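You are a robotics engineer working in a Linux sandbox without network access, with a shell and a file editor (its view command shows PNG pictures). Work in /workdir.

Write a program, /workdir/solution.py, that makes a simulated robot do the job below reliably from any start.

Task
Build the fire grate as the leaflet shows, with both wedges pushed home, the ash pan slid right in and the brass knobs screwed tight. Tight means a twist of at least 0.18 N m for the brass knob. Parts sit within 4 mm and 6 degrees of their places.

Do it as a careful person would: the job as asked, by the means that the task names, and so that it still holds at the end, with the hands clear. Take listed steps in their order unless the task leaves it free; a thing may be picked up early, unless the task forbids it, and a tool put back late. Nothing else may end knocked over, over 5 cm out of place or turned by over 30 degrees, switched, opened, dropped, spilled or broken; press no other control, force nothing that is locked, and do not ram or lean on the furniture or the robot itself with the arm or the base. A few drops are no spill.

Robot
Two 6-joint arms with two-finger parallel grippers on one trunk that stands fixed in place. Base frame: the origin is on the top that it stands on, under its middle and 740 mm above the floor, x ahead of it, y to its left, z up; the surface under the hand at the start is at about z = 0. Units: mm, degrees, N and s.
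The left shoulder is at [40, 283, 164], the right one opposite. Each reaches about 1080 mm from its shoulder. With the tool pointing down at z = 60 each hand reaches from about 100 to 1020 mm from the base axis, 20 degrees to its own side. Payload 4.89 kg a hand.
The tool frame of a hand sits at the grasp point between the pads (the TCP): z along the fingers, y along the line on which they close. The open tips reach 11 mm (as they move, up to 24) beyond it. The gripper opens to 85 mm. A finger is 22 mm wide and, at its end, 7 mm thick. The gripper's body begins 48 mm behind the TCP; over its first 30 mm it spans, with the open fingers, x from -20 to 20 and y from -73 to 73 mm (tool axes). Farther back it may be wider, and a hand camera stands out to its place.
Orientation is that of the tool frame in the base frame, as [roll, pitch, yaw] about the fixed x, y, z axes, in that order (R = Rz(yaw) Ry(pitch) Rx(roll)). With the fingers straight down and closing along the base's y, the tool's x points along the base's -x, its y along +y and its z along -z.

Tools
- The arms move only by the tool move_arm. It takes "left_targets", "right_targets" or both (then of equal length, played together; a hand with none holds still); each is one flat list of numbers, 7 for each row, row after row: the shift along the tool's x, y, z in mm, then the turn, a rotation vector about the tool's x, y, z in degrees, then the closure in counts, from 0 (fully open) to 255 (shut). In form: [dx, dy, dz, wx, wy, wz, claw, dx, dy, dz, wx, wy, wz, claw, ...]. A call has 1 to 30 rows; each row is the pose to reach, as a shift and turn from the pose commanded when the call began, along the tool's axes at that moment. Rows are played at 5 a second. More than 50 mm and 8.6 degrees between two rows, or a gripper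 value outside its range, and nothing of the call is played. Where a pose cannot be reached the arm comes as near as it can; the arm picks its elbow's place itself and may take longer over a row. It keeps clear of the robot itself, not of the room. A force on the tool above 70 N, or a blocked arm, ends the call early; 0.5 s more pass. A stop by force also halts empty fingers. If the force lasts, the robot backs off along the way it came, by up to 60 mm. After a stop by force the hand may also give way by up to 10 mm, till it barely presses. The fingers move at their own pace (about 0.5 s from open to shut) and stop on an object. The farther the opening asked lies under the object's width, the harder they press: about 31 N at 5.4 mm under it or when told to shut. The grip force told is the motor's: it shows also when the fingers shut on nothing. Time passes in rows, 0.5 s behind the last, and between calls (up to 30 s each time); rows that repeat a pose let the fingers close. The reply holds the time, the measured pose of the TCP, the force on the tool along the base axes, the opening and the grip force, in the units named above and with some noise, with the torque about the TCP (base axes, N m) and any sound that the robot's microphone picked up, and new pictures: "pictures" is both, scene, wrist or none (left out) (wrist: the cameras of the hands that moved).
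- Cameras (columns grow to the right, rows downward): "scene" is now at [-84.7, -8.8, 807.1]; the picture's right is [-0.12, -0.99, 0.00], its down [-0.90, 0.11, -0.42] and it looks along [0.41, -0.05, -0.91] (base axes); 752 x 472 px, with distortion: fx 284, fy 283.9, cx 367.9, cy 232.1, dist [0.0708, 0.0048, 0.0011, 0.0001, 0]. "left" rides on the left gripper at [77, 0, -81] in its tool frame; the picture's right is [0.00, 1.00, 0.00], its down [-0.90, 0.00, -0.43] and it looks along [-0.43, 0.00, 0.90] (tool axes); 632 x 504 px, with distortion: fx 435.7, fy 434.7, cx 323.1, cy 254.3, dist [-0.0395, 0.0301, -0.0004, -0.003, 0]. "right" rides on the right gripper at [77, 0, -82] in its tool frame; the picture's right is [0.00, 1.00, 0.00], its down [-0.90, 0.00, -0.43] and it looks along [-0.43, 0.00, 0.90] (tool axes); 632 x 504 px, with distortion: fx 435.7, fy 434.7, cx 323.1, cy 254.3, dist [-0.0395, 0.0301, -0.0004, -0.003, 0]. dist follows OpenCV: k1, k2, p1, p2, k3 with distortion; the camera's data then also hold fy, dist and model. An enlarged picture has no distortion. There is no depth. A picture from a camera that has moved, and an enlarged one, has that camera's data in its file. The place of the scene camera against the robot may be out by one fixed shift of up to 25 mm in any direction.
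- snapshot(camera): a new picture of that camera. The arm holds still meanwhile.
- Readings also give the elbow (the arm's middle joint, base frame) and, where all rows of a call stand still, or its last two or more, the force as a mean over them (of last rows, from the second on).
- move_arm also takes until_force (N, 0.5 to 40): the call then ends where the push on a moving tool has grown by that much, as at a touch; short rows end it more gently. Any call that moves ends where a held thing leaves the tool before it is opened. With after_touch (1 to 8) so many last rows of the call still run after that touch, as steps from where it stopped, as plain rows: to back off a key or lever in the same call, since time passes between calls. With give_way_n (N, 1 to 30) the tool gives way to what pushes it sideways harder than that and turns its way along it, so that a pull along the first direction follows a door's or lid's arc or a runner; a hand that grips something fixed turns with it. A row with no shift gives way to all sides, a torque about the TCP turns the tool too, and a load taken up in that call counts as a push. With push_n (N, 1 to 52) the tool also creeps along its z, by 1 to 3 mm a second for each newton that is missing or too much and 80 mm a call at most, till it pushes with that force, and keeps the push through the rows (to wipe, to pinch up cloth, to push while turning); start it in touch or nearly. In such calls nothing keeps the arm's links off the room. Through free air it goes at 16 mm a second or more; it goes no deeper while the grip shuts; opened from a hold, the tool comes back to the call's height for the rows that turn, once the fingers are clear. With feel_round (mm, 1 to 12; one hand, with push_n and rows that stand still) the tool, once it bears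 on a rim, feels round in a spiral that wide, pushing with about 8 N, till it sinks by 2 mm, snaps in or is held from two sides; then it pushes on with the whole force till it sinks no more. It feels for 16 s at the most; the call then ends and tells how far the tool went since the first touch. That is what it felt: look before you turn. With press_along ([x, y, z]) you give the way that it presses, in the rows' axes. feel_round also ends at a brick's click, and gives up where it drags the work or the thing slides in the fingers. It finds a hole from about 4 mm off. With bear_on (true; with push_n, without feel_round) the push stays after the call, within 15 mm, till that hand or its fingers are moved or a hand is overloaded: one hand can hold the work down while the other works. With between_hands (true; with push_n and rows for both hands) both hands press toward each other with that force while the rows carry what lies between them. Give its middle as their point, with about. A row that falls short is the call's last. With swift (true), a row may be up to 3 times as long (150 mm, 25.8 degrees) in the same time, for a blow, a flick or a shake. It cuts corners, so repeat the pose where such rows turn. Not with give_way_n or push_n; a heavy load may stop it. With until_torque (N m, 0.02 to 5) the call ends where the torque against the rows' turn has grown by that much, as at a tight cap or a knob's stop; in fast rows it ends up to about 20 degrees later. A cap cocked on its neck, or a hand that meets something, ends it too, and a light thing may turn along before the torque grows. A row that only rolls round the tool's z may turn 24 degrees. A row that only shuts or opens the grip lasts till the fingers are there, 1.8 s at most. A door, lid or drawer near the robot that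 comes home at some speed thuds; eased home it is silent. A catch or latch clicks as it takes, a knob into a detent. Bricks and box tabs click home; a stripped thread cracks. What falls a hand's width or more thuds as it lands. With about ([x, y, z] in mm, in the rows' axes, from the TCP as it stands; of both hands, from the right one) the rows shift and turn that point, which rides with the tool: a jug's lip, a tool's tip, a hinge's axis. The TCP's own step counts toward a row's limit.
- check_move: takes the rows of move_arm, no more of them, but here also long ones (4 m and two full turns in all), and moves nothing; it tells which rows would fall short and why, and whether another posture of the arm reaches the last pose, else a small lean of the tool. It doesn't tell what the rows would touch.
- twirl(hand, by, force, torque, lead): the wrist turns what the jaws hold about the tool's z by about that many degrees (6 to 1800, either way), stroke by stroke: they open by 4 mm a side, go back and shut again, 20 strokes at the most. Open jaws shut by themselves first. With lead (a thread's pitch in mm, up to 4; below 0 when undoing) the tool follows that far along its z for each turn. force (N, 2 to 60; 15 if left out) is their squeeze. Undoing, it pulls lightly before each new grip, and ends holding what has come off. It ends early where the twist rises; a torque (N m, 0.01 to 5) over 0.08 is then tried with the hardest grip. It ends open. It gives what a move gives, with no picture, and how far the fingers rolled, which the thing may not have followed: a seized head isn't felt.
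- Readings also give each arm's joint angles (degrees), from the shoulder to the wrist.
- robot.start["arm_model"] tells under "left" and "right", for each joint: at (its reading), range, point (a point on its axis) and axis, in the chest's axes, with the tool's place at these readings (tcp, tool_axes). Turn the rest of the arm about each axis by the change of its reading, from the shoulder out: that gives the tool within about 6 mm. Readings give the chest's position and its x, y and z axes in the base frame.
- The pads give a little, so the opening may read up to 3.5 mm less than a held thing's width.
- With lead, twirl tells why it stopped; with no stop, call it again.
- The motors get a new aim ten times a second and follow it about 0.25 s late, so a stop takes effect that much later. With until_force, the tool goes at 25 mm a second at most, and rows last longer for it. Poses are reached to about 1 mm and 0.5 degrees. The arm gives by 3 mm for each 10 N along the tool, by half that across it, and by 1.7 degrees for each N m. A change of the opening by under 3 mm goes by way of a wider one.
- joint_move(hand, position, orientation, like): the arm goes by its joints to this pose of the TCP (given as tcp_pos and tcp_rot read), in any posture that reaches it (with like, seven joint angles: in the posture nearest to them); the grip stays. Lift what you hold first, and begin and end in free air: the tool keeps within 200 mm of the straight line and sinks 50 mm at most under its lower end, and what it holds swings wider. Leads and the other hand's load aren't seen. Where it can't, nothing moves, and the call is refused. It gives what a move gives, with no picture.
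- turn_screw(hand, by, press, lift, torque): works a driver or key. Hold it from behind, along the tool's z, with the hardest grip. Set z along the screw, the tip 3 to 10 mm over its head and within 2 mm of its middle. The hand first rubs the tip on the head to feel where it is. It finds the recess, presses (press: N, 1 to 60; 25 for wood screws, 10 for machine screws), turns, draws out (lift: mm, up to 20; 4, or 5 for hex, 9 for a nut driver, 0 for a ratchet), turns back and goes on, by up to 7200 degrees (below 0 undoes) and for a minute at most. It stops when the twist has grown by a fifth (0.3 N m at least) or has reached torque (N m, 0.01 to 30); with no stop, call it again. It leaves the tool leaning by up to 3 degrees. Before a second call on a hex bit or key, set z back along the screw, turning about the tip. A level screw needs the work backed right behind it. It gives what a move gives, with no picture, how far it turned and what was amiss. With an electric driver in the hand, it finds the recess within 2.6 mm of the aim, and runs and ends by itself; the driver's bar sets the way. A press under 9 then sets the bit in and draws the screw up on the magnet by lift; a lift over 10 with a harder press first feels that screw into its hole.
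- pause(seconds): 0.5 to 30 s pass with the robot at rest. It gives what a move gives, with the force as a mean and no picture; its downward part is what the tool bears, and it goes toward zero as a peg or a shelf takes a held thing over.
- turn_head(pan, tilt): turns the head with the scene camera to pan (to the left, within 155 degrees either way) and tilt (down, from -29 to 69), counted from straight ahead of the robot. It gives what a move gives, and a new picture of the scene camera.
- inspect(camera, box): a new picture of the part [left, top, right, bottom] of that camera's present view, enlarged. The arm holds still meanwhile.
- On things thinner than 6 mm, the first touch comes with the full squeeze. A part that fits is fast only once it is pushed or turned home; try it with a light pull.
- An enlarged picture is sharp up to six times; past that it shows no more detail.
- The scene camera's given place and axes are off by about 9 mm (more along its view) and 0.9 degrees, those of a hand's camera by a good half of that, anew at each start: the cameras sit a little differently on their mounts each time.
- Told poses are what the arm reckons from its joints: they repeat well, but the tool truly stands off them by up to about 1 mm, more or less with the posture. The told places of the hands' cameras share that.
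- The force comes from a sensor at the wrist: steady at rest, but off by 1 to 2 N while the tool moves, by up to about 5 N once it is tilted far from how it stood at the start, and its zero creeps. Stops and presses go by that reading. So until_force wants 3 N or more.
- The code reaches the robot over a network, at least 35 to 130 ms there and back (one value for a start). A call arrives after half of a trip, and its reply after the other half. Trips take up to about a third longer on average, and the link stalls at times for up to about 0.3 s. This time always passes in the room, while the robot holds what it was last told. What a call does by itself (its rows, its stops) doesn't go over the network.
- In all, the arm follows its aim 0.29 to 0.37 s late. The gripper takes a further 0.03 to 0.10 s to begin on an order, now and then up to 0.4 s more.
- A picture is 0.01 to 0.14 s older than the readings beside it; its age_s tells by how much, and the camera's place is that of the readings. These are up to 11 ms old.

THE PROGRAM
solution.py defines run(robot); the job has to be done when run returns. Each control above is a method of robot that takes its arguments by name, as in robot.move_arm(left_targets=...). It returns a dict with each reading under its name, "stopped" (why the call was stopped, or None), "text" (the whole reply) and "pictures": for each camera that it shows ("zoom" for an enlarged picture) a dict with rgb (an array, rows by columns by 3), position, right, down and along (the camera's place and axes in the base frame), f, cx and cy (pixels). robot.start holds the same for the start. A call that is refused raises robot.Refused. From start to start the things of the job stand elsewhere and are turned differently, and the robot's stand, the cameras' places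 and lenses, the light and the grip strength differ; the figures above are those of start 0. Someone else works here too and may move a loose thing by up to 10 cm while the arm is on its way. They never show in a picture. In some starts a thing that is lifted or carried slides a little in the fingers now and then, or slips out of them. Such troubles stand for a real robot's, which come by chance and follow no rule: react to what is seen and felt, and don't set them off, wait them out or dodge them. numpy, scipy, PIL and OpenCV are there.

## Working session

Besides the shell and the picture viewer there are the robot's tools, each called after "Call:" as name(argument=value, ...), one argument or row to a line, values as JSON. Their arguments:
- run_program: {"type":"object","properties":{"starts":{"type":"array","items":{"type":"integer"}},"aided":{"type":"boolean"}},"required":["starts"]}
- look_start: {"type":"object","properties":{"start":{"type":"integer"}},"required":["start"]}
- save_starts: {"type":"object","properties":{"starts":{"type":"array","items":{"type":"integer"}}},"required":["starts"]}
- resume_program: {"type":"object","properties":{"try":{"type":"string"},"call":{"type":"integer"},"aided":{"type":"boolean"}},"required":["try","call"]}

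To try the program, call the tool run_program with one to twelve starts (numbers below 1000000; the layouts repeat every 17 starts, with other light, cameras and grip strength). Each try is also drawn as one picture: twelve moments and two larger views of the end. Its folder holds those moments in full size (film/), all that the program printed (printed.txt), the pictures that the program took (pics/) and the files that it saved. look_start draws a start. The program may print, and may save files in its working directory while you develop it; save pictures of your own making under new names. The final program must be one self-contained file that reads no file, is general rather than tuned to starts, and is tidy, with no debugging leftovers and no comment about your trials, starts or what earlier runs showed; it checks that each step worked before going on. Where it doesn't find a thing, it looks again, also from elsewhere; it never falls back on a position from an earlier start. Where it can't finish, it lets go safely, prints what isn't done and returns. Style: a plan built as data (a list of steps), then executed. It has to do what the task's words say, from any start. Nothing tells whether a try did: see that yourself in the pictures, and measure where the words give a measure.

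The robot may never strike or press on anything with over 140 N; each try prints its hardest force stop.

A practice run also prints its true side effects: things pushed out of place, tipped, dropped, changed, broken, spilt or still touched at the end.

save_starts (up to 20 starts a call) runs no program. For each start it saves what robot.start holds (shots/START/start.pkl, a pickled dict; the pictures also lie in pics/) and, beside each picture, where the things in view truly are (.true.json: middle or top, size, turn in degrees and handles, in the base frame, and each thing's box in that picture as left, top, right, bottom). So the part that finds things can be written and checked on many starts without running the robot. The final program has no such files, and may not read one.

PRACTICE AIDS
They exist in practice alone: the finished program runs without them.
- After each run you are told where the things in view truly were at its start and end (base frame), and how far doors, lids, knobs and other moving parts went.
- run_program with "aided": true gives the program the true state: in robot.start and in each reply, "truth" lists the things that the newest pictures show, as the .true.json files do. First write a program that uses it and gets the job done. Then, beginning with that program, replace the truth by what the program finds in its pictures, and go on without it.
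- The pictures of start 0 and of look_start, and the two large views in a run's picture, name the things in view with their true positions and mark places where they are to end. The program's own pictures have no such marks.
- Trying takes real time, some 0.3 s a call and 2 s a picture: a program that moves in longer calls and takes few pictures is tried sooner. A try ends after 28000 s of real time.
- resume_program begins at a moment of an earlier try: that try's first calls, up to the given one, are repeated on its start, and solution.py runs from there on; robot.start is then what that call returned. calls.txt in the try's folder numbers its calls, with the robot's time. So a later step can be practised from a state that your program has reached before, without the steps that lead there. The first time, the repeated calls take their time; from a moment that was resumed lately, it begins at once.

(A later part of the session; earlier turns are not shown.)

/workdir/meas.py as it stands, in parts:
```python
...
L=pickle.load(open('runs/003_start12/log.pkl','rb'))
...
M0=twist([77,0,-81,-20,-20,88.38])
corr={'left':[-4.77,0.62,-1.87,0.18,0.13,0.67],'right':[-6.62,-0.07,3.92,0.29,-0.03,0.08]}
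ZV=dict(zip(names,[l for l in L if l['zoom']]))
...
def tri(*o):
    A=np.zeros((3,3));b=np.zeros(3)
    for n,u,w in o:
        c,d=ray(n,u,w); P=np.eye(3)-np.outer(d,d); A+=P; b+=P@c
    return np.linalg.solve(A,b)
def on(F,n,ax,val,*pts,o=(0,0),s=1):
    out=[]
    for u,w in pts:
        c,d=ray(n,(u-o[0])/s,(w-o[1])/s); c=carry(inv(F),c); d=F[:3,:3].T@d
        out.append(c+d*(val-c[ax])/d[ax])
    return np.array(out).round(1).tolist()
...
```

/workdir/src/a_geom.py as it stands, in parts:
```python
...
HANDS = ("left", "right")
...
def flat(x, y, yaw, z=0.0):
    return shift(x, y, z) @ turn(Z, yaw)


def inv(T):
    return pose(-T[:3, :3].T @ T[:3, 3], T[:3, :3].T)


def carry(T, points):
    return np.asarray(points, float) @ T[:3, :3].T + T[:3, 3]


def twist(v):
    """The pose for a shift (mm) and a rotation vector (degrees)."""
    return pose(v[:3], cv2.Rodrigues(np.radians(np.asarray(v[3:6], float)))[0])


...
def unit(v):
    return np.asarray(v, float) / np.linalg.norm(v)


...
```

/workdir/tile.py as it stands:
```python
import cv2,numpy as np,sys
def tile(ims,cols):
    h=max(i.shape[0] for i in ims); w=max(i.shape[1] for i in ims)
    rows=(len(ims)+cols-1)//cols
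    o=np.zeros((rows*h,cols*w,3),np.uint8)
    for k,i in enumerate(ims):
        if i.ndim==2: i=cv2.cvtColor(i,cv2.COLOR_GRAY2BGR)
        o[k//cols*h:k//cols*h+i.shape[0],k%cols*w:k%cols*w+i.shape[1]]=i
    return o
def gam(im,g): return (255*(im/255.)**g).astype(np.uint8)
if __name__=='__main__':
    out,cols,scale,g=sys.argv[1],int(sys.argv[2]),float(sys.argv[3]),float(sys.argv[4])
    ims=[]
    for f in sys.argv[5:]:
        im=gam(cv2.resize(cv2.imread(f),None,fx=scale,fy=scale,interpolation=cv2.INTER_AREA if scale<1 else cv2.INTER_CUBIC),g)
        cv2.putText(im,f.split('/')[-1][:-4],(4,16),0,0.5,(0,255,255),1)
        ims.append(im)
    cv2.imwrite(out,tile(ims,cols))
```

View /workdir/v/a.png

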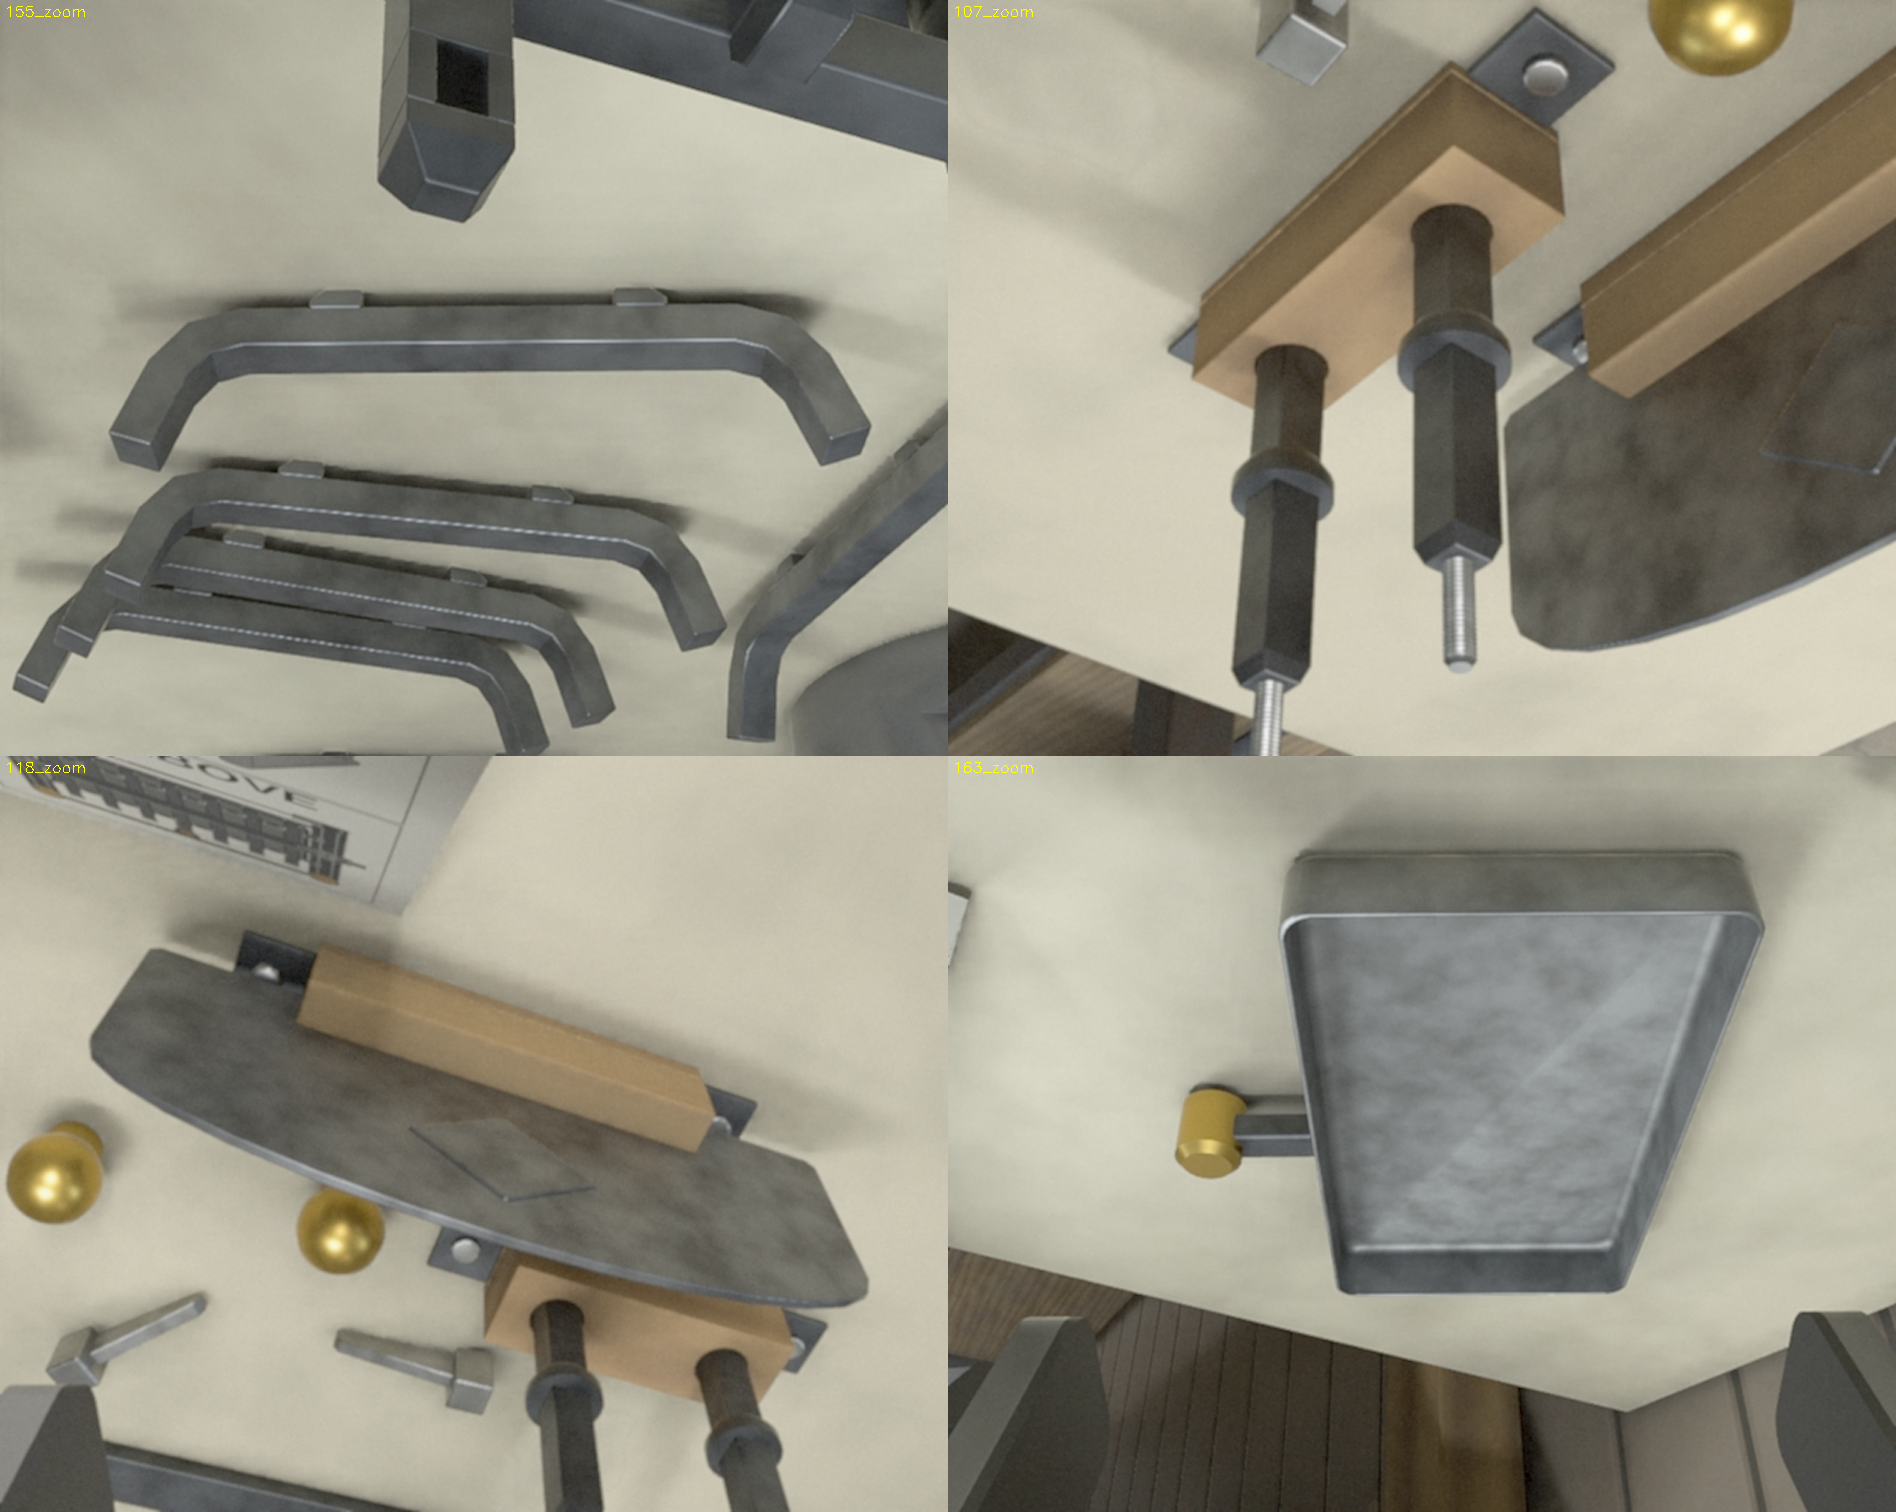

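```bash
cd /workdir; cat > t.py <<'E'
from meas import *
B=flat(316,274,22)
print('bar',on(B,155,1,-6,(110,431),(150,360),(190,323),(238,308),(735,302),(786,316),(829,353),(871,426),(826,437),(792,367),(765,345),(734,339),(243,346),(212,351),(187,373),(153,443),s=1.5))
print('feet',on(B,155,1,-6,(310,305),(310,298),(323,290),(363,290),(363,305),(614,304),(614,288),(655,288),(667,297),s=1.5))
B2=flat(190,132,82)
print('bartop',on(B2,146,2,16,(1528,549),(1528,574),(1795,550),(1795,576),o=(1422,378),s=.75))
P=flat(445,-306,-140)
print('post',on(P,107,1,0,(1460,667),(1444,655),(1476,655),(1443,557),(1474,557),(1413,546),(1502,545),(1415,367),(1496,367),(1398,360),(1511,360),(1400,344),(1508,344),(1414,240),(1491,240),o=(948,0),s=1.5))
P=flat(445,-306,-90)
print('posttop',on(P,104,2,106,(717,934),(747,966),o=(474,756),s=.75),on(P,104,2,133,(731,950),o=(474,756),s=.75),'holder',on(P,104,2,25,(553,911),(767,981),o=(474,756),s=.75),on(P,104,2,2,(518,920),(808,969),o=(474,756),s=.75),tri((104,(767-474)/.75,(911-756)/.75),(107,(1455-948)/1.5,148/1.5)))
K=flat(515,-260,-90)
print('back',on(K,118,1,2,(150,953),(163,949),(92,1035),(92,1056),(115,1080),(160,1107),(232,1148),(330,1189),(440,1228),(560,1264),(680,1291),(780,1301),(845,1302),(866,1293),(868,1278),(812,1163),(412,1129),(507,1199),(592,1188),o=(0,756),s=1.5))
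print('backtop',on(K,114,2,100,(250,186),(250,194),s=.75),on(K,114,2,25,(143,161),(352,215),s=.75),on(K,114,2,2,(114,169),(379,206),s=.75),tri((114,352/.75,215/.75),(118,308/1.5,(984-756)/1.5)))
W=flat(395,-273,-87)
print('wedge',on(W,97,2,18,(1521,547),(1612,543),(1615,630),(1524,635),o=(1422,378),s=.75),on(W,97,2,11,(1615,568),(1616,602),o=(1422,378),s=.75),on(W,97,2,7,(1867,552),(1869,585),(1878,570),o=(1422,378),s=.75))
print('wedge2',on(W,100,1,-2.5,(291,842),(260,1020),(291,812),o=(0,756),s=.75),on(W,100,1,2.5,(326,848),(291,1023),(323,812),o=(0,756),s=.75))
print(carry(inv(W),[tri((97,(1867-1422)/.75,(568-378)/.75),(100,308/.75,(845-756)/.75)),tri((97,(1615-1422)/.75,(585-378)/.75),(100,275/.75,(1022-756)/.75)),tri((97,(1613-1422)/.75,(586-378)/.75),(100,271/.75,(1056-756)/.75)),tri((97,(1878-1422)/.75,(568-378)/.75),(100,309/.75,(824-756)/.75))]))
K=flat(307,-273,-88)
print('keeper',on(K,123,2,8,(1181,146),(1239,143),(1241,210),(1182,212),(1293,126),(1297,223),o=(948,0),s=.75))
K=flat(254,-273,-90)
print('plain',on(K,130,2,12,(239,527),(327,614),(196,571),(370,571),o=(0,378),s=.75),on(K,130,2,12,(100,534),(100,611),o=(0,378),s=.75),on(K,126,1,-6,(1500,32),o=(1422,0),s=.75))
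K=flat(132,-179,-65)
print('tw',on(K,134,2,12,(728,571),(769,571),(690,571),(808,571),(734,490),(779,490),o=(474,378),s=.75))
A=flat(547,353,34)
print('pan',on(A,159,2,20,(1054,845),(1235,1106),(1380,1005),(1150,985),(1300,885),(1310,1057),(1120,797),o=(948,756),s=.75),on(A,159,2,27,(1096,1007),(1080,1007),o=(948,756),s=.75),on(A,159,2,14,(1120,981),(1130,996),o=(948,756),s=.75))
print('panside',on(A,163,0,-106,(1500,853),(1500,914),(1281,935),(1764,930),o=(948,756),s=1.5),on(A,163,0,-5,(1270,1115),(1270,1134),o=(948,756),s=1.5),on(A,163,0,0,(1208,1163),(1175,1153),(1183,1107),o=(948,756),s=1.5))
k=tri((35,751-632,186),(47,1196-632,775-504) if 0 else (60,731-632,1281-1008),(5,75,328),(8,691-632,358)); print('knob',k)
print(on(flat(k[0],k[1],-90),35,1,0,(693,186),(809,186),(718,122),(792,122),(719,108),(723,131),o=(632,0)))
E
python3 t.py
```

```text
bar [[79.8, -6.0, 36.2], [73.7, -6.0, 18.1], [66.2, -6.0, 8.2], [56.0, -6.0, 4.2], [-52.9, -6.0, 3.8], [-63.6, -6.0, 7.8], [-71.5, -6.0, 17.9], [-77.5, -6.0, 36.7], [-67.8, -6.0, 39.3], [-63.1, -6.0, 21.5], [-58.1, -6.0, 15.6], [-51.6, -6.0, 14.0], [54.1, -6.0, 14.6], [60.6, -6.0, 15.9], [65.4, -6.0, 21.6], [70.6, -6.0, 39.2]]
feet [[40.3, -6.0, 3.6], [40.4, -6.0, 1.6], [37.7, -6.0, -0.6], [28.8, -6.0, -0.5], [28.6, -6.0, 3.7], [-26.4, -6.0, 4.1], [-26.7, -6.0, -0.4], [-35.7, -6.0, -0.3], [-38.2, -6.0, 2.3]]
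bartop [[60.7, -6.8, 16.0], [61.2, 4.6, 16.0], [-58.2, -5.5, 16.0], [-58.4, 6.1, 16.0]]
post [[0.1, 0.0, 133.7], [2.8, 0.0, 131.3], [-2.7, 0.0, 131.3], [2.8, 0.0, 111.4], [-2.8, 0.0, 111.4], [8.2, -0.0, 109.0], [-7.9, 0.0, 108.8], [8.0, 0.0, 66.6], [-8.1, -0.0, 66.7], [11.3, 0.0, 64.8], [-11.1, 0.0, 64.9], [11.0, 0.0, 60.6], [-10.7, 0.0, 60.6], [8.3, 0.0, 31.2], [-8.1, 0.0, 31.3]]
posttop [[5.1, -5.2, 106.0], [-5.3, 5.9, 106.0]] [[1.0, -0.2, 133.0]] holder [[78.4, -15.6, 25.0], [-18.2, 15.9, 25.0]] [[99.9, -11.9, 2.0], [-39.6, 11.5, 2.0]] [ 429.7 -288.    28.8]
back [[-102.4, 2.0, 16.5], [-100.0, 2.0, 11.3], [-103.0, 2.0, 70.3], [-100.3, 2.0, 79.6], [-93.1, 2.0, 86.8], [-81.6, 2.0, 92.1], [-63.8, 2.0, 99.7], [-40.9, 2.0, 104.0], [-15.3, 2.0, 106.2], [13.3, 2.0, 106.1], [43.7, 2.0, 102.3], [72.0, 2.0, 93.6], [92.6, 2.0, 84.9], [101.1, 2.0, 77.4], [104.3, 2.0, 69.5], [104.3, 2.0, 10.6], [-23.8, 2.0, 67.0], [1.1, 2.0, 85.7], [24.8, 2.0, 68.0]]
backtop [[1.1, -2.3, 100.0], [1.2, 1.3, 100.0]] [[61.2, -16.0, 25.0], [-59.3, 15.7, 25.0]] [[82.9, -11.8, 2.0], [-80.5, 11.7, 2.0]] [ 530.1 -201.5   31.8]
wedge [[28.5, -6.9, 18.0], [14.6, -6.8, 18.0], [14.9, 6.5, 18.0], [28.8, 6.5, 18.0]] [[14.6, -2.8, 11.0], [14.7, 2.5, 11.0]] [[-25.1, -3.1, 7.0], [-25.2, 2.1, 7.0], [-26.7, -0.2, 7.0]]
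wedge2 [[-24.9, -2.5, 6.5], [10.9, -2.5, 14.6], [-25.4, -2.5, 1.3]] [[-26.0, 2.5, 8.0], [11.0, 2.5, 14.7], [-24.4, 2.5, -0.0]]
[[-25.   -0.3   7. ]
 [ 14.7   0.1  12.4]
 [ 14.8  -0.2  18.8]
 [-27.   -0.3   4.6]]
keeper [[-114.8, -8.3, 8.0], [-128.3, -8.5, 8.0], [-128.2, 7.0, 8.0], [-114.5, 7.0, 8.0], [-140.9, -12.0, 8.0], [-141.1, 10.5, 8.0]]
plain [[-114.3, -7.2, 12.0], [-127.8, 6.1, 12.0], [-107.8, -0.5, 12.0], [-134.3, -0.4, 12.0]] [[-93.1, -6.2, 12.0], [-93.0, 5.6, 12.0]] [[-86.7, -6.0, 11.6]]
tw [[-121.8, 3.0, 12.0], [-121.1, -4.6, 12.0], [-122.4, 9.9, 12.0], [-120.5, -11.8, 12.0], [-106.7, 3.2, 12.0], [-106.0, -5.0, 12.0]]
pan [[-103.9, -36.3, 20.0], [104.1, -36.2, 20.0], [103.3, 79.8, 20.0], [6.8, -36.8, 20.0], [8.7, 81.0, 20.0], [105.5, 22.7, 20.0], [-105.0, 16.9, 20.0]] [[-1.6, -72.5, 27.0], [-7.4, -81.0, 27.0]] [[-6.5, -52.5, 14.0], [5.5, -52.7, 14.0]]
panside [[-106.0, 16.7, 3.4], [-106.0, 15.4, 25.5], [-106.0, -35.9, 31.8], [-106.0, 76.5, 31.9]] [[-5.0, -53.9, 9.7], [-5.0, -53.2, 17.4]] [[0.0, -73.6, 25.2], [0.0, -84.9, 21.1], [0.0, -84.7, 2.3]]
knob [ 437.7 -146.    21.1]
[[13.8, -0.0, 21.2], [-14.0, 0.0, 21.2], [8.9, 0.0, 3.4], [-9.2, 0.0, 3.5], [9.0, 0.0, -0.5], [7.6, 0.0, 6.0]]
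```

```bash
cd /workdir; cat > src/b_shape.py <<'E'


# ---------------------------------------------------------------------------
# Shapes: unions of convex solids, with sample points along their edges
# ---------------------------------------------------------------------------

def box(x0, x1, y0, y1, z0, z1):
    return np.array([(x, y, z) for x in (x0, x1) for y in (y0, y1) for z in (z0, z1)], float)


def stack(*levels):
    """A solid through centred rectangles, each given as (z, half length, half width)."""
    return np.array([(i * a, j * b, z) for z, a, b in levels for i in (-1, 1) for j in (-1, 1)], float)


def lathe(*levels, sides=24):
    """A round solid through circles, each given as (z, radius)."""
    angles = np.arange(sides) * 2 * math.pi / sides
    return np.array([(r * math.cos(a), r * math.sin(a), z) for z, r in levels for a in angles])


def plate(outline, half):
    """An outline in x and z, given a thickness along y."""
    return np.array([(x, y, z) for x, z in outline for y in (-half, half)], float)


def eye(radius, hole, corners, z0, z1):
    """A round boss with a regular hole that is 2 * hole across its flats."""
    step = 2 * math.pi / corners
    solids = []
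    for k in range(corners):
        rim = [(radius, (k - 0.5 + i * corners / 24) * step) for i in range(24 // corners + 1)]
        rim += [(hole / math.cos(step / 2), (k + i) * step) for i in (-0.5, 0.5)]
        solids.append(np.array([(r * math.cos(a), r * math.sin(a), z) for r, a in rim for z in (z0, z1)]))
    return solids


def moved(solids, x=0.0, y=0.0, z=0.0):
    return [s + (x, y, z) for s in solids]


def both_sides(solids, axis=0):
    return solids + [s * (1 - 2 * np.eye(3)[axis]) for s in solids]


class Shape:
    def __init__(self, solids, spacing=3.0):
        self.solids = solids
        self.corners = np.vstack(solids)
        self.middle = (self.corners.min(0) + self.corners.max(0)) / 2
        self.radius = np.linalg.norm(self.corners - self.middle, axis=1).max()
        planes, samples = [], []
        for solid in solids:
            hull = ConvexHull(solid)
            planes.append(np.unique(hull.equations.round(5), axis=0))
            for face, neighbours in enumerate(hull.neighbors):
                for k, other in enumerate(neighbours):
                    n1, n2 = hull.equations[face, :3], hull.equations[other, :3]
                    if other > face and n1 @ n2 < 0.9995:
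                        a, b = solid[np.delete(hull.simplices[face], k)]
                        count = max(1, round(np.linalg.norm(b - a) / spacing))
                        samples += [(a + (b - a) * (i + 0.5) / count, unit(b - a), n1, n2) for i in range(count)]
        self.planes = np.vstack(planes)
        self.first_plane = np.cumsum([0] + [len(p) for p in planes[:-1]])
        p, tangent, n1, n2 = np.array(samples).transpose(1, 0, 2)
        cosine = np.sum(n1 * n2, 1, keepdims=True)
        open_air = np.ones(len(p), bool)
        for n, m in ((n1, n2), (n2, n1)):
            into_face = (cosine * n - m) / np.sqrt(1 - cosine ** 2)
            open_air &= self.distance(p + 0.2 * into_face + 0.05 * n) > 0
        self.points, self.tangents, self.n1, self.n2 = p[open_air], tangent[open_air], n1[open_air], n2[open_air]
        self.sharp = cosine[open_air, 0] < 0.85

    def distance(self, points):
        """Roughly how far points lie outside the shape; negative inside."""
        heights = points @ self.planes[:, :3].T + self.planes[:, 3]
        return np.maximum.reduceat(heights, self.first_plane, axis=1).min(1)

    def hides(self, points, viewer, swell=-0.1):
        """Which points the shape hides from a viewer; all in the shape's own axes."""
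        rays = viewer - points
        along = np.clip(np.sum((self.middle - points) * rays, 1) / np.sum(rays * rays, 1), 0, 1)
        hidden = np.linalg.norm(points + along[:, None] * rays - self.middle, axis=1) < self.radius + 2 * abs(swell)
        if hidden.any():
            height = points[hidden] @ self.planes[:, :3].T + self.planes[:, 3] - swell
            rise = rays[hidden] @ self.planes[:, :3].T + 1e-9
            t = -height / rise
            enter = np.maximum.reduceat(np.where(rise < 0, t, 0), self.first_plane, axis=1).clip(0)
            leave = np.minimum.reduceat(np.where(rise > 0, t, 1), self.first_plane, axis=1).clip(None, 1)
            hidden[hidden] = (enter < leave).any(1)
        return hidden
E
cat > dims.py <<'E'
def frame(d):
    side=moved(eye(d['sr'],d['sh'],4,0,d['sz']),122,d['sy'])
    side+=[box(d['rx0'],d['rx1'],d['sy']+7,d['back'],0,d['rz']),box(d['tx0'],d['tx1'],d['sy']+10,d['py0'],d['tz0'],d['tz1']),
           box(d['px0'],d['px1'],d['py0'],d['back'],d['rz'],d['tz1'])]
    lx,ly,hy=d['lx'],d['ly'],d['hy']
    side+=moved([stack((d['tz1'],lx,ly),(d['hz0'],lx,ly)),stack((d['hz1'],lx,ly),(d['lz'],lx,ly),(d['lt'],d['ltx'],d['lty'])),
                 box(-lx,lx,hy,ly,d['hz0'],d['hz1']),box(-lx,lx,-ly,-hy,d['hz0'],d['hz1'])],122)
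    x0,x1,w,g=d['gx0'],d['gx1'],d['gw'],d['gg']
    cheek=np.array([(x,y,z) for x in (x0,x1) for y,z in ((g,d['gz1']),(w,d['gz1']),(w,d['gt']),(d['gc'],d['gt']),(g,d['gcz']))])
    side+=moved(both_sides([cheek],1)+[box(x0,x1,-w,w,d['gz0'],d['gz1']),plate([(d['ex'],d['gz1']),(x1,d['gz1']),(x1,d['et']),(d['ec'],d['et']),(d['ex'],d['ez'])],g)],y=d['gy'])
    s=both_sides(side)+[box(-d['rx0'],d['rx0'],d['cy0'],d['cy1'],d['cz0'],d['cz1'])]
    a,b=d['ta'],d['tb']
    tooth=plate([(-a,d['bz1']),(a,d['bz1']),(a,d['tm']),(-a,d['tm']),(b,d['tt']),(-b,d['tt'])],d['bw'])
    bearer=[box(-d['tx0'],d['tx0'],-d['bw'],d['bw'],d['bz0'],d['bz1'])]+[tooth+((i-3.5)*d['pitch'],0,0) for i in range(8)]
    return s+moved(bearer,y=d['by0'])+moved(bearer,y=d['by1'])
FR=dict(sr=13.3,sh=6.3,sz=56,sy=-97,rx0=109,rx1=135,back=100,rz=6,tx0=117,tx1=127,py0=86,tz0=34,tz1=48,px0=115,px1=129,lx=6,ly=7,hy=3.3,hz0=65.8,hz1=77.5,lz=81,lt=87,ltx=3,lty=3.5,
 gx0=94,gx1=113.5,gw=6.8,gg=2.3,gz0=35,gz1=41,gt=85,gc=4.6,gcz=76,ex=106,et=80,ec=110,ez=72,gy=93,cy0=72,cy1=79,cz0=0.5,cz1=10,ta=8.8,tb=6.2,tm=50.8,tt=55.5,bz0=34,bz1=48,bw=5,pitch=31,by0=-45,by1=45)
def bar(d):
    o=[(d['o%dx'%i],d['o%dz'%i]) for i in range(4)]; n=[(d['i%dx'%i],d['i%dz'%i]) for i in range(4)]
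    h=d['h']
    return [plate([o[0],n[0],(-o[0][0],o[0][1]),(-n[0][0],n[0][1])],h)]+both_sides([plate([o[i],o[i+1],n[i],n[i+1]],h) for i in range(3)]+[plate([(27.5,0),(36.7,0),(39.2,2),(39.2,o[0][1]),(27.5,o[0][1])],h)])
BA=dict(h=6,o0x=54.5,o0z=4,o1x=64.9,o1z=8,o2x=72.6,o2z=18,o3x=78.7,o3z=36.5,i0x=52.8,i0z=14.3,i1x=59.3,i1z=15.8,i2x=64.2,i2z=21.5,i3x=69.2,i3z=39.3)
def keeper(d):
    return [box(-d['a'],d['a'],-d['w'],d['w'],0,d['t'])]+both_sides([box(d['b'],d['l'],-d['w'],d['w'],0,d['t'])]+both_sides([box(d['a'],d['b'],d['h'],d['w'],0,d['t'])],1))
KE=dict(a=115.2,b=128.8,l=142,w=11.5,h=7.8,t=8)
def plain(d): return both_sides(moved(eye(d['r'],d['h'],4,0,d['t']),122))+[box(-111,111,-d['w'],d['w'],d['z0'],d['z1'])]
PL=dict(r=13,h=6.7,t=12,w=6,z0=0.5,z1=11.5)
def twisted(d): return both_sides(moved(eye(d['r'],d['h'],12,0,d['t']),122))+[np.array([(x,i*y,6+j*z) for x in(-113,113) for y,z in((d['w'],d['c']),(d['e'],d['v'])) for i in(-1,1) for j in(-1,1)])]
TW=dict(r=11,h=3.7,t=12,w=5,c=3.8,e=3.8,v=5)
def wedge(d): return [box(-7,7,-d['w'],d['w'],0,d['t']),plate([(7,0),(7,d['h0']),(d['x1'],d['h1']),(d['x2'],d['h2']),(d['x2'],1.5),(d['x1'],0)],d['b'])]
WE=dict(w=7,t=18,h0=12.4,x1=46.7,h1=7,x2=48.7,h2=4.6,b=2.6)
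def post(d): return [stack((0,4,4),(4,6,6),(d['c0'],6,6)),lathe((d['c0'],d['r0']),(d['cm'],d['r']),(d['c1'],d['r1'])),stack((d['c1'],d['h'],d['h']),(d['s'],d['h'],d['h']),(d['t'],d['th'],d['th'])),lathe((d['t'],d['sr']),(d['e']-1,d['sr']),(d['e'],d['sr']-.8),sides=16)]
PO=dict(c0=55,cm=59,c1=63,r0=10,r=11.5,r1=10,h=6,s=104,t=108,th=4,sr=3,e=129)
def back(d):
    o=[(103,0),(105,d['b']),(105,d['z0']),(101,d['z1']),(93,d['z2']),(75,d['z3']),(55,d['z4']),(35,d['z5']),(12,d['z6'])]
    return [plate(o+[(-x,z) for x,z in o],d['h'])]
BK=dict(b=4,z0=57,z1=65,z2=72,z3=80,z4=86,z5=90,z6=92,h=1.8)
def rrect(a,y0,y1,r):
    out=[]
    for cx,cy,a0 in ((a-r,y1-r,0),(r-a,y1-r,90),(r-a,y0+r,180),(a-r,y0+r,270)):
        out+=[(cx+r*math.cos(math.radians(a0+t)),cy+r*math.sin(math.radians(a0+t))) for t in (0,30,60,90)]
    return out
def pan(d):
    o=rrect(d['a'],-d['b'],d['b'],d['r']); n=rrect(d['a']-1.5,1.5-d['b'],d['b']-1.5,d['r']-1.5)
    s=[np.array([(*p,z) for p in (o[i-1],o[i],n[i-1],n[i]) for z in (0,d['t'])]) for i in range(16)]
    return s+[np.array([(*p,z) for p in n for z in(0,2)]),box(-d['w'],d['w'],d['ky'],-d['b'],d['z0'],d['z1']),lathe((d['k0'],d['kr']),(d['kt']-2,d['kr']),(d['kt'],d['kr']-2.5))+(0,d['ky'],0)]
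PA=dict(a=106,b=60,r=8,t=25,w=5,ky=-95,z0=10,z1=17,k0=1,kr=11,kt=27)
def knob(d): return [lathe((0,d['fr']),(d['fz'],d['fr']),(d['fz']+2,d['fr']-2)),lathe(*[(d['c']-d['r']*math.cos(a),d['r']*math.sin(a)) for a in np.radians(np.arange(25,180,15))],sides=16)]
KN=dict(fr=9,fz=5,c=20.5,r=14)
E
cat > src/c_view.py <<'E'


# ---------------------------------------------------------------------------
# Pictures, and fitting shapes to their edges
# ---------------------------------------------------------------------------

def sample(image, uv):
    uv = np.asarray(uv, np.float32)
    return cv2.remap(image, uv[..., 0], uv[..., 1], cv2.INTER_LINEAR, borderMode=cv2.BORDER_REPLICATE)


class View:
    """An undistorted picture with the camera's pose T."""

    def __init__(self, camera, picture, T):
        self.camera, self.T = camera, T
        self.focal = np.array([picture["f"], picture.get("fy", picture["f"])])
        self.centre = np.array([picture["cx"], picture["cy"]])
        rgb = np.ascontiguousarray(picture["rgb"])
        if picture.get("dist") is not None:
            K = np.array([[self.focal[0], 0, self.centre[0]], [0, self.focal[1], self.centre[1]], [0, 0, 1]])
            maps = cv2.initUndistortRectifyMap(K, np.array(picture["dist"]), None, K, rgb.shape[1::-1], cv2.CV_32FC1)
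            rgb = cv2.remap(rgb, *maps, cv2.INTER_CUBIC, borderMode=cv2.BORDER_REPLICATE)
        self.size = np.array(rgb.shape[1::-1])
        self.image = cv2.GaussianBlur(rgb.astype(np.float32), (0, 0), 0.8)

    def pixels(self, local):
        return local[..., :2] / np.maximum(local[..., 2:], 1.0) * self.focal + self.centre

    def project(self, points):
        return self.pixels(carry(inv(self.T), points))

    def shows(self, uv, border=3):
        return np.all((uv > border) & (uv < self.size - 1 - border), axis=-1)

    def edges(self, shape, L, screens=()):
        """The visible edge points of a shape at L in the camera's axes: points, pixels, normals, is-outline."""
        viewer = inv(L)[:3, 3]
        rays = viewer - shape.points
        front1, front2 = np.sum(rays * shape.n1, 1) > 0, np.sum(rays * shape.n2, 1) > 0
        local = carry(L, shape.points)
        outline = front1 != front2
        i = np.flatnonzero((outline | (front1 & shape.sharp)) & (local[:, 2] > 20) & self.shows(self.pixels(local)))
        outward = shape.n1 + shape.n2
        i = i[~shape.hides(shape.points[i] + 0.1 * outward[i], viewer, 0.0)]
        for other, K, swell in screens:
            i = i[~other.hides(carry(inv(K), local[i]), inv(K)[:3, 3], swell)]
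        uv = self.pixels(local[i])
        along = self.pixels(local[i] + 0.1 * shape.tangents[i] @ L[:3, :3].T) - uv
        normal = along[:, ::-1] * (1, -1) / (np.linalg.norm(along, axis=1, keepdims=True) + 1e-9)
        out = self.pixels(local[i] + 0.1 * outward[i] @ L[:3, :3].T) - uv
        normal *= np.where(np.sum(out * normal, 1) < 0, -1, 1)[:, None]
        broadside = np.linalg.norm(along, axis=1) > 0.03 * self.focal[0] / local[i, 2]
        return shape.points[i][broadside], uv[broadside], normal[broadside], outline[i][broadside]

    def contrast(self, uv, normal, reach):
        """Edge strength across each point, for whole-pixel steps from -reach to reach along its normal."""
        steps = np.arange(-reach - 1, reach + 2)[None, :, None]
        line = uv[:, None] + steps * normal[:, None]
        side = normal[:, None, ::-1] * (1.5, -1.5)
        profile = (sample(self.image, line - side) + sample(self.image, line) + sample(self.image, line + side)) / 3
        change = np.linalg.norm(profile[:, 2:] - profile[:, :-2], axis=2)
        return change / np.sqrt(profile.mean(axis=(1, 2))[:, None] + 10)

    def nearest_edges(self, uv, normal, reach):
        """For each point, the offset in pixels to the likeliest edge and a weight from 0 to 1."""
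        strength = self.contrast(uv, normal, reach + 1)
        before, here, after = strength[:, :-2], strength[:, 1:-1], strength[:, 2:]
        offsets = np.arange(-reach, reach + 1)
        merit = np.where((here >= before) & (here > after), here, 0) * np.exp(-(offsets / reach) ** 2)
        rows, best = np.arange(len(uv)), merit.argmax(1)
        a, b, c = before[rows, best], here[rows, best], after[rows, best]
        offset = offsets[best] + np.clip((c - a) / (2 * (2 * b - a - c) + 1e-6), -0.5, 0.5)
        return offset, np.where(merit[rows, best] > 0, np.clip((b - 0.6) / 2.5, 0, 1), 0)
E
cat > fitdims.py <<'E'
from meas import *
from tile import tile,gam
for f in ('src/b_shape.py','dims.py','src/c_view.py'): exec(open(f).read())
objs={'frame':(frame,FR,[(371.9,31.7,-89.25,0)]),'bar':(bar,BA,[(190,132,82,0),(316,274,22,0),(302,353,10,0)]),'keeper':(keeper,KE,[(307,-273,-88,0)]),'plain':(plain,PL,[(254,-273,-90,0)]),
'twisted':(twisted,TW,[(132,-179,-65,0)]),'wedge':(wedge,WE,[(396,-294,93,0),(358,-164.5,-44,0)]),'post':(post,PO,[(445,-306,-90,4),(445,-364,-90,4)]),'back':(back,BK,[(515,-260,-90,8)]),
'pan':(pan,PA,[(534,372,34,0)]),'knob':(knob,KN,[(437.7,-146,0,0)])}
objs={k:[f,d,[np.array(p,float) for p in ps]] for k,(f,d,ps) in objs.items()}
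VS=[View(v['cam'],v['pic'],v['C']) for v in L]
keys=[tuple(np.round(v['tcp'][:3,3]/5)) for v in L]; uk=sorted(set(keys)); gi=[uk.index(k) for k in keys]
mount={h:np.array(corr[h],float) for h in HANDS}; per=np.zeros((len(uk),6))
def camT(i,m=None,p=None): v=L[i]; return v['T']@twist(per[gi[i]] if p is None else p)@M0@twist(mount[v['cam']] if m is None else m)
from scipy.spatial import cKDTree
for it,mm in enumerate((2.5,2,1.5,1.2,1,.8,.8)):
    idx={}; n=0
    for h in HANDS: idx[h]=n; n+=6
    idx['per']=n; n+=6*len(uk)
    SH={};DP={}
    for k,(f,d,ps) in objs.items():
        idx[k]=n; n+=len(d)+3*len(ps); sh=SH[k]=Shape(f(d),2.0)
        # barycentric lookup
        I=[];P=[];o=0
        for s in sh.solids:
            hull=ConvexHull(s)
            for a,b in {tuple(sorted(e)) for t in hull.simplices for e in itertools.combinations(t,2)}:
                c=max(1,round(np.linalg.norm(s[a]-s[b])/2.0))
                for j in range(c): t=(j+.5)/c; I.append((o+a,o+b,t)); P.append(s[a]*(1-t)+s[b]*t)
            o+=len(s)
        I=np.array(I); dv=np.stack([(np.vstack(f({**d,q:d[q]+.01}))-sh.corners)/.01 for q in d],2)
        DP[k]=(cKDTree(P),dv[I[:,0].astype(int)]*(1-I[:,2,None,None])+dv[I[:,1].astype(int)]*I[:,2,None,None])
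    H=np.zeros((n,n));g=np.zeros(n); allr=[]
    for i,V in enumerate(VS):
        V.T=camT(i); Ci=inv(V.T)
        inst=[(k,j,flat(*p)) for k in objs for j,p in enumerate(objs[k][2])]
        for k,j,T in inst:
            p,uv,nr,ol=V.edges(SH[k],Ci@T,[(SH[k2],Ci@T2,0.5) for k2,j2,T2 in inst if (k2,j2)!=(k,j)])
            if len(p)<5: continue
            sc=V.focal[0]/np.median(carry(Ci@T,p)[:,2])
            if sc<1.2: continue
            off,w=V.nearest_edges(uv,nr,max(2,int(round(mm*sc))))
            w=w/(1+(off/(0.3*mm*sc+.3))**2)**2*np.where(ol,1,.4)/(1+(.25*sc)**2)
            fn=lambda C,T,p:np.sum((V.pixels(carry(inv(C)@T,p))-uv)*nr,1)
            cols=[];J=[];e=np.eye(6)*.01;h=V.camera;d=objs[k][1]
            for a in range(6):
                cols+=[idx[h]+a,idx['per']+6*gi[i]+a]; J+=[fn(camT(i,m=mount[h]+e[a]),T,p),fn(camT(i,p=per[gi[i]]+e[a]),T,p)]
            for a in range(3): cols.append(idx[k]+len(d)+3*j+a); J.append(fn(V.T,flat(*(objs[k][2][j]+e[a,:4])),p))
            if L[i]['zoom']:
                dp=DP[k][1][DP[k][0].query(p)[1]]
                for a in range(len(d)): cols.append(idx[k]+a); J.append(fn(V.T,T,p+.01*dp[:,:,a]))
            else: w=w*.3
            J=np.array(J).T*100; H[np.ix_(cols,cols)]+=J.T@(J*w[:,None]); g[cols]+=J.T@(w*off); allr.append(off[w>.05]/sc)
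    pr=np.tile([10,10,10,2000,2000,2000],len(uk)); s=slice(idx['per'],idx['per']+len(pr))
    H[s,s]+=np.diag(pr); g[s]-=pr*per.ravel(); x=np.linalg.solve(H+np.eye(n)*2,g)
    for h in HANDS: mount[h]+=x[idx[h]:idx[h]+6]
    per+=x[s].reshape(-1,6)
    for k,(f,d,ps) in objs.items():
        for a,q in enumerate(d): d[q]+=x[idx[k]+a]
        for j,p in enumerate(ps): p[:3]+=x[idx[k]+len(d)+3*j:][:3]
    print(it,np.median(np.abs(np.concatenate(allr))))
np.set_printoptions(precision=2)
print(mount,per.std(0))
for k,(f,d,ps) in objs.items(): print(k,{q:round(float(v),1) for q,v in d.items()},ps)
ims={}
for nme,v in ZV.items():
    i=[a is v for a in L].index(True); V=VS[i]; V.T=camT(i); Ci=inv(V.T); im=gam(v['pic']['rgb'][...,::-1],.6).copy()
    for k,(f,d,ps) in objs.items():
        for p in ps:
            _,uv,_,ol=V.edges(SH[k],Ci@flat(*p))
            for q,o in zip(uv,ol): cv2.circle(im,tuple(int(round(a*16)) for a in q),14,(0,0,255) if o else (0,255,0),-1,cv2.LINE_AA,4)
    ims[nme]=im
cv2.imwrite('v/a.png',tile([ims[k] for k in (30,57,60,69,100,107,118,155,163)],3))
E
time python3 fitdims.py
```

```text
0 0.45725070149276853
1 0.2697024097543375
2 0.206921601590737
3 0.18154465694330496
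4 0.16310161310706256
5 0.14725730519508978
6 0.14606568629399727
{'left': array([-2.57,  0.33, -4.04,  0.01, -0.  ,  0.57]), 'right': array([-6.85, -0.85,  3.39,  0.16, -0.  ,  0.17])} [0.24 0.27 0.34 0.02 0.01 0.02]
frame {'sr': 13.3, 'sh': 6.1, 'sz': 55.6, 'sy': -96.9, 'rx0': 108.9, 'rx1': 135.5, 'back': 99.8, 'rz': 7.4, 'tx0': 116.6, 'tx1': 127.5, 'py0': 86.3, 'tz0': 34.2, 'tz1': 48.0, 'px0': 114.6, 'px1': 129.9, 'lx': 5.8, 'ly': 6.8, 'hy': 3.4, 'hz0': 65.2, 'hz1': 77.2, 'lz': 81.1, 'lt': 86.9, 'ltx': 2.9, 'lty': 3.5, 'gx0': 94.3, 'gx1': 113.8, 'gw': 6.8, 'gg': 2.0, 'gz0': 34.5, 'gz1': 40.4, 'gt': 84.6, 'gc': 5.1, 'gcz': 75.5, 'ex': 105.4, 'et': 82.0, 'ec': 109.9, 'ez': 71.7, 'gy': 93.1, 'cy0': 72.2, 'cy1': 79.8, 'cz0': 0.8, 'cz1': 8.0, 'ta': 8.9, 'tb': 6.1, 'tm': 51.9, 'tt': 56.0, 'bz0': 34.8, 'bz1': 47.8, 'bw': 4.8, 'pitch': 31.0, 'by0': -45.0, 'by1': 45.1} [array([372.03,  31.66, -89.3 ,   0.  ])]
bar {'h': 5.9, 'o0x': 54.6, 'o0z': 5.1, 'o1x': 65.7, 'o1z': 8.9, 'o2x': 73.1, 'o2z': 18.7, 'o3x': 79.3, 'o3z': 37.3, 'i0x': 52.8, 'i0z': 14.5, 'i1x': 60.0, 'i1z': 16.7, 'i2x': 64.7, 'i2z': 22.8, 'i3x': 70.4, 'i3z': 39.9} [array([189.74, 131.44,  81.44,   0.  ]), array([315.83, 273.48,  22.08,   0.  ]), array([302.31, 352.34,  10.04,   0.  ])]
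keeper {'a': 114.6, 'b': 128.8, 'l': 141.3, 'w': 11.3, 'h': 7.9, 't': 8.0} [array([ 306.49, -273.43,  -88.  ,    0.  ])]
plain {'r': 13.0, 'h': 6.8, 't': 12.0, 'w': 5.7, 'z0': -0.4, 'z1': 10.8} [array([ 253.69, -273.68,  -89.85,    0.  ])]
twisted {'r': 10.9, 'h': 3.7, 't': 13.6, 'w': 3.8, 'c': 3.9, 'e': 3.7, 'v': 4.7} [array([ 131.91, -179.8 ,  -64.72,    0.  ])]
wedge {'w': 6.5, 't': 17.6, 'h0': 12.4, 'x1': 48.3, 'h1': 6.6, 'x2': 49.1, 'h2': 4.2, 'b': 2.5} [array([ 396.01, -295.21,   93.24,    0.  ]), array([ 357.95, -165.2 ,  -44.07,    0.  ])]
post {'c0': 53.4, 'cm': 58.0, 'c1': 61.8, 'r0': 8.9, 'r': 11.2, 'r1': 11.5, 'h': 5.8, 's': 104.2, 't': 107.7, 'th': 4.4, 'sr': 2.9, 'e': 128.9} [array([ 445.07, -306.92,  -89.43,    4.  ]), array([ 445.05, -365.13,  -88.9 ,    4.  ])]
back {'b': 3.9, 'z0': 60.6, 'z1': 68.6, 'z2': 74.8, 'z3': 82.2, 'z4': 87.1, 'z5': 90.0, 'z6': 91.6, 'h': 1.2} [array([ 515.23, -260.99,  -89.99,    8.  ])]
pan {'a': 106.1, 'b': 59.8, 'r': 7.9, 't': 23.5, 'w': 5.5, 'ky': -95.9, 'z0': 10.2, 'z1': 18.5, 'k0': 0.7, 'kr': 10.7, 'kt': 26.6} [array([534.49, 372.11,  33.61,   0.  ])]
knob {'fr': 8.9, 'fz': 5.2, 'c': 20.4, 'r': 14.0} [array([ 437.78, -146.17,   -0.13,    0.  ])]
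real	0m23.296s
user	0m43.968s
sys	0m0.683s
```

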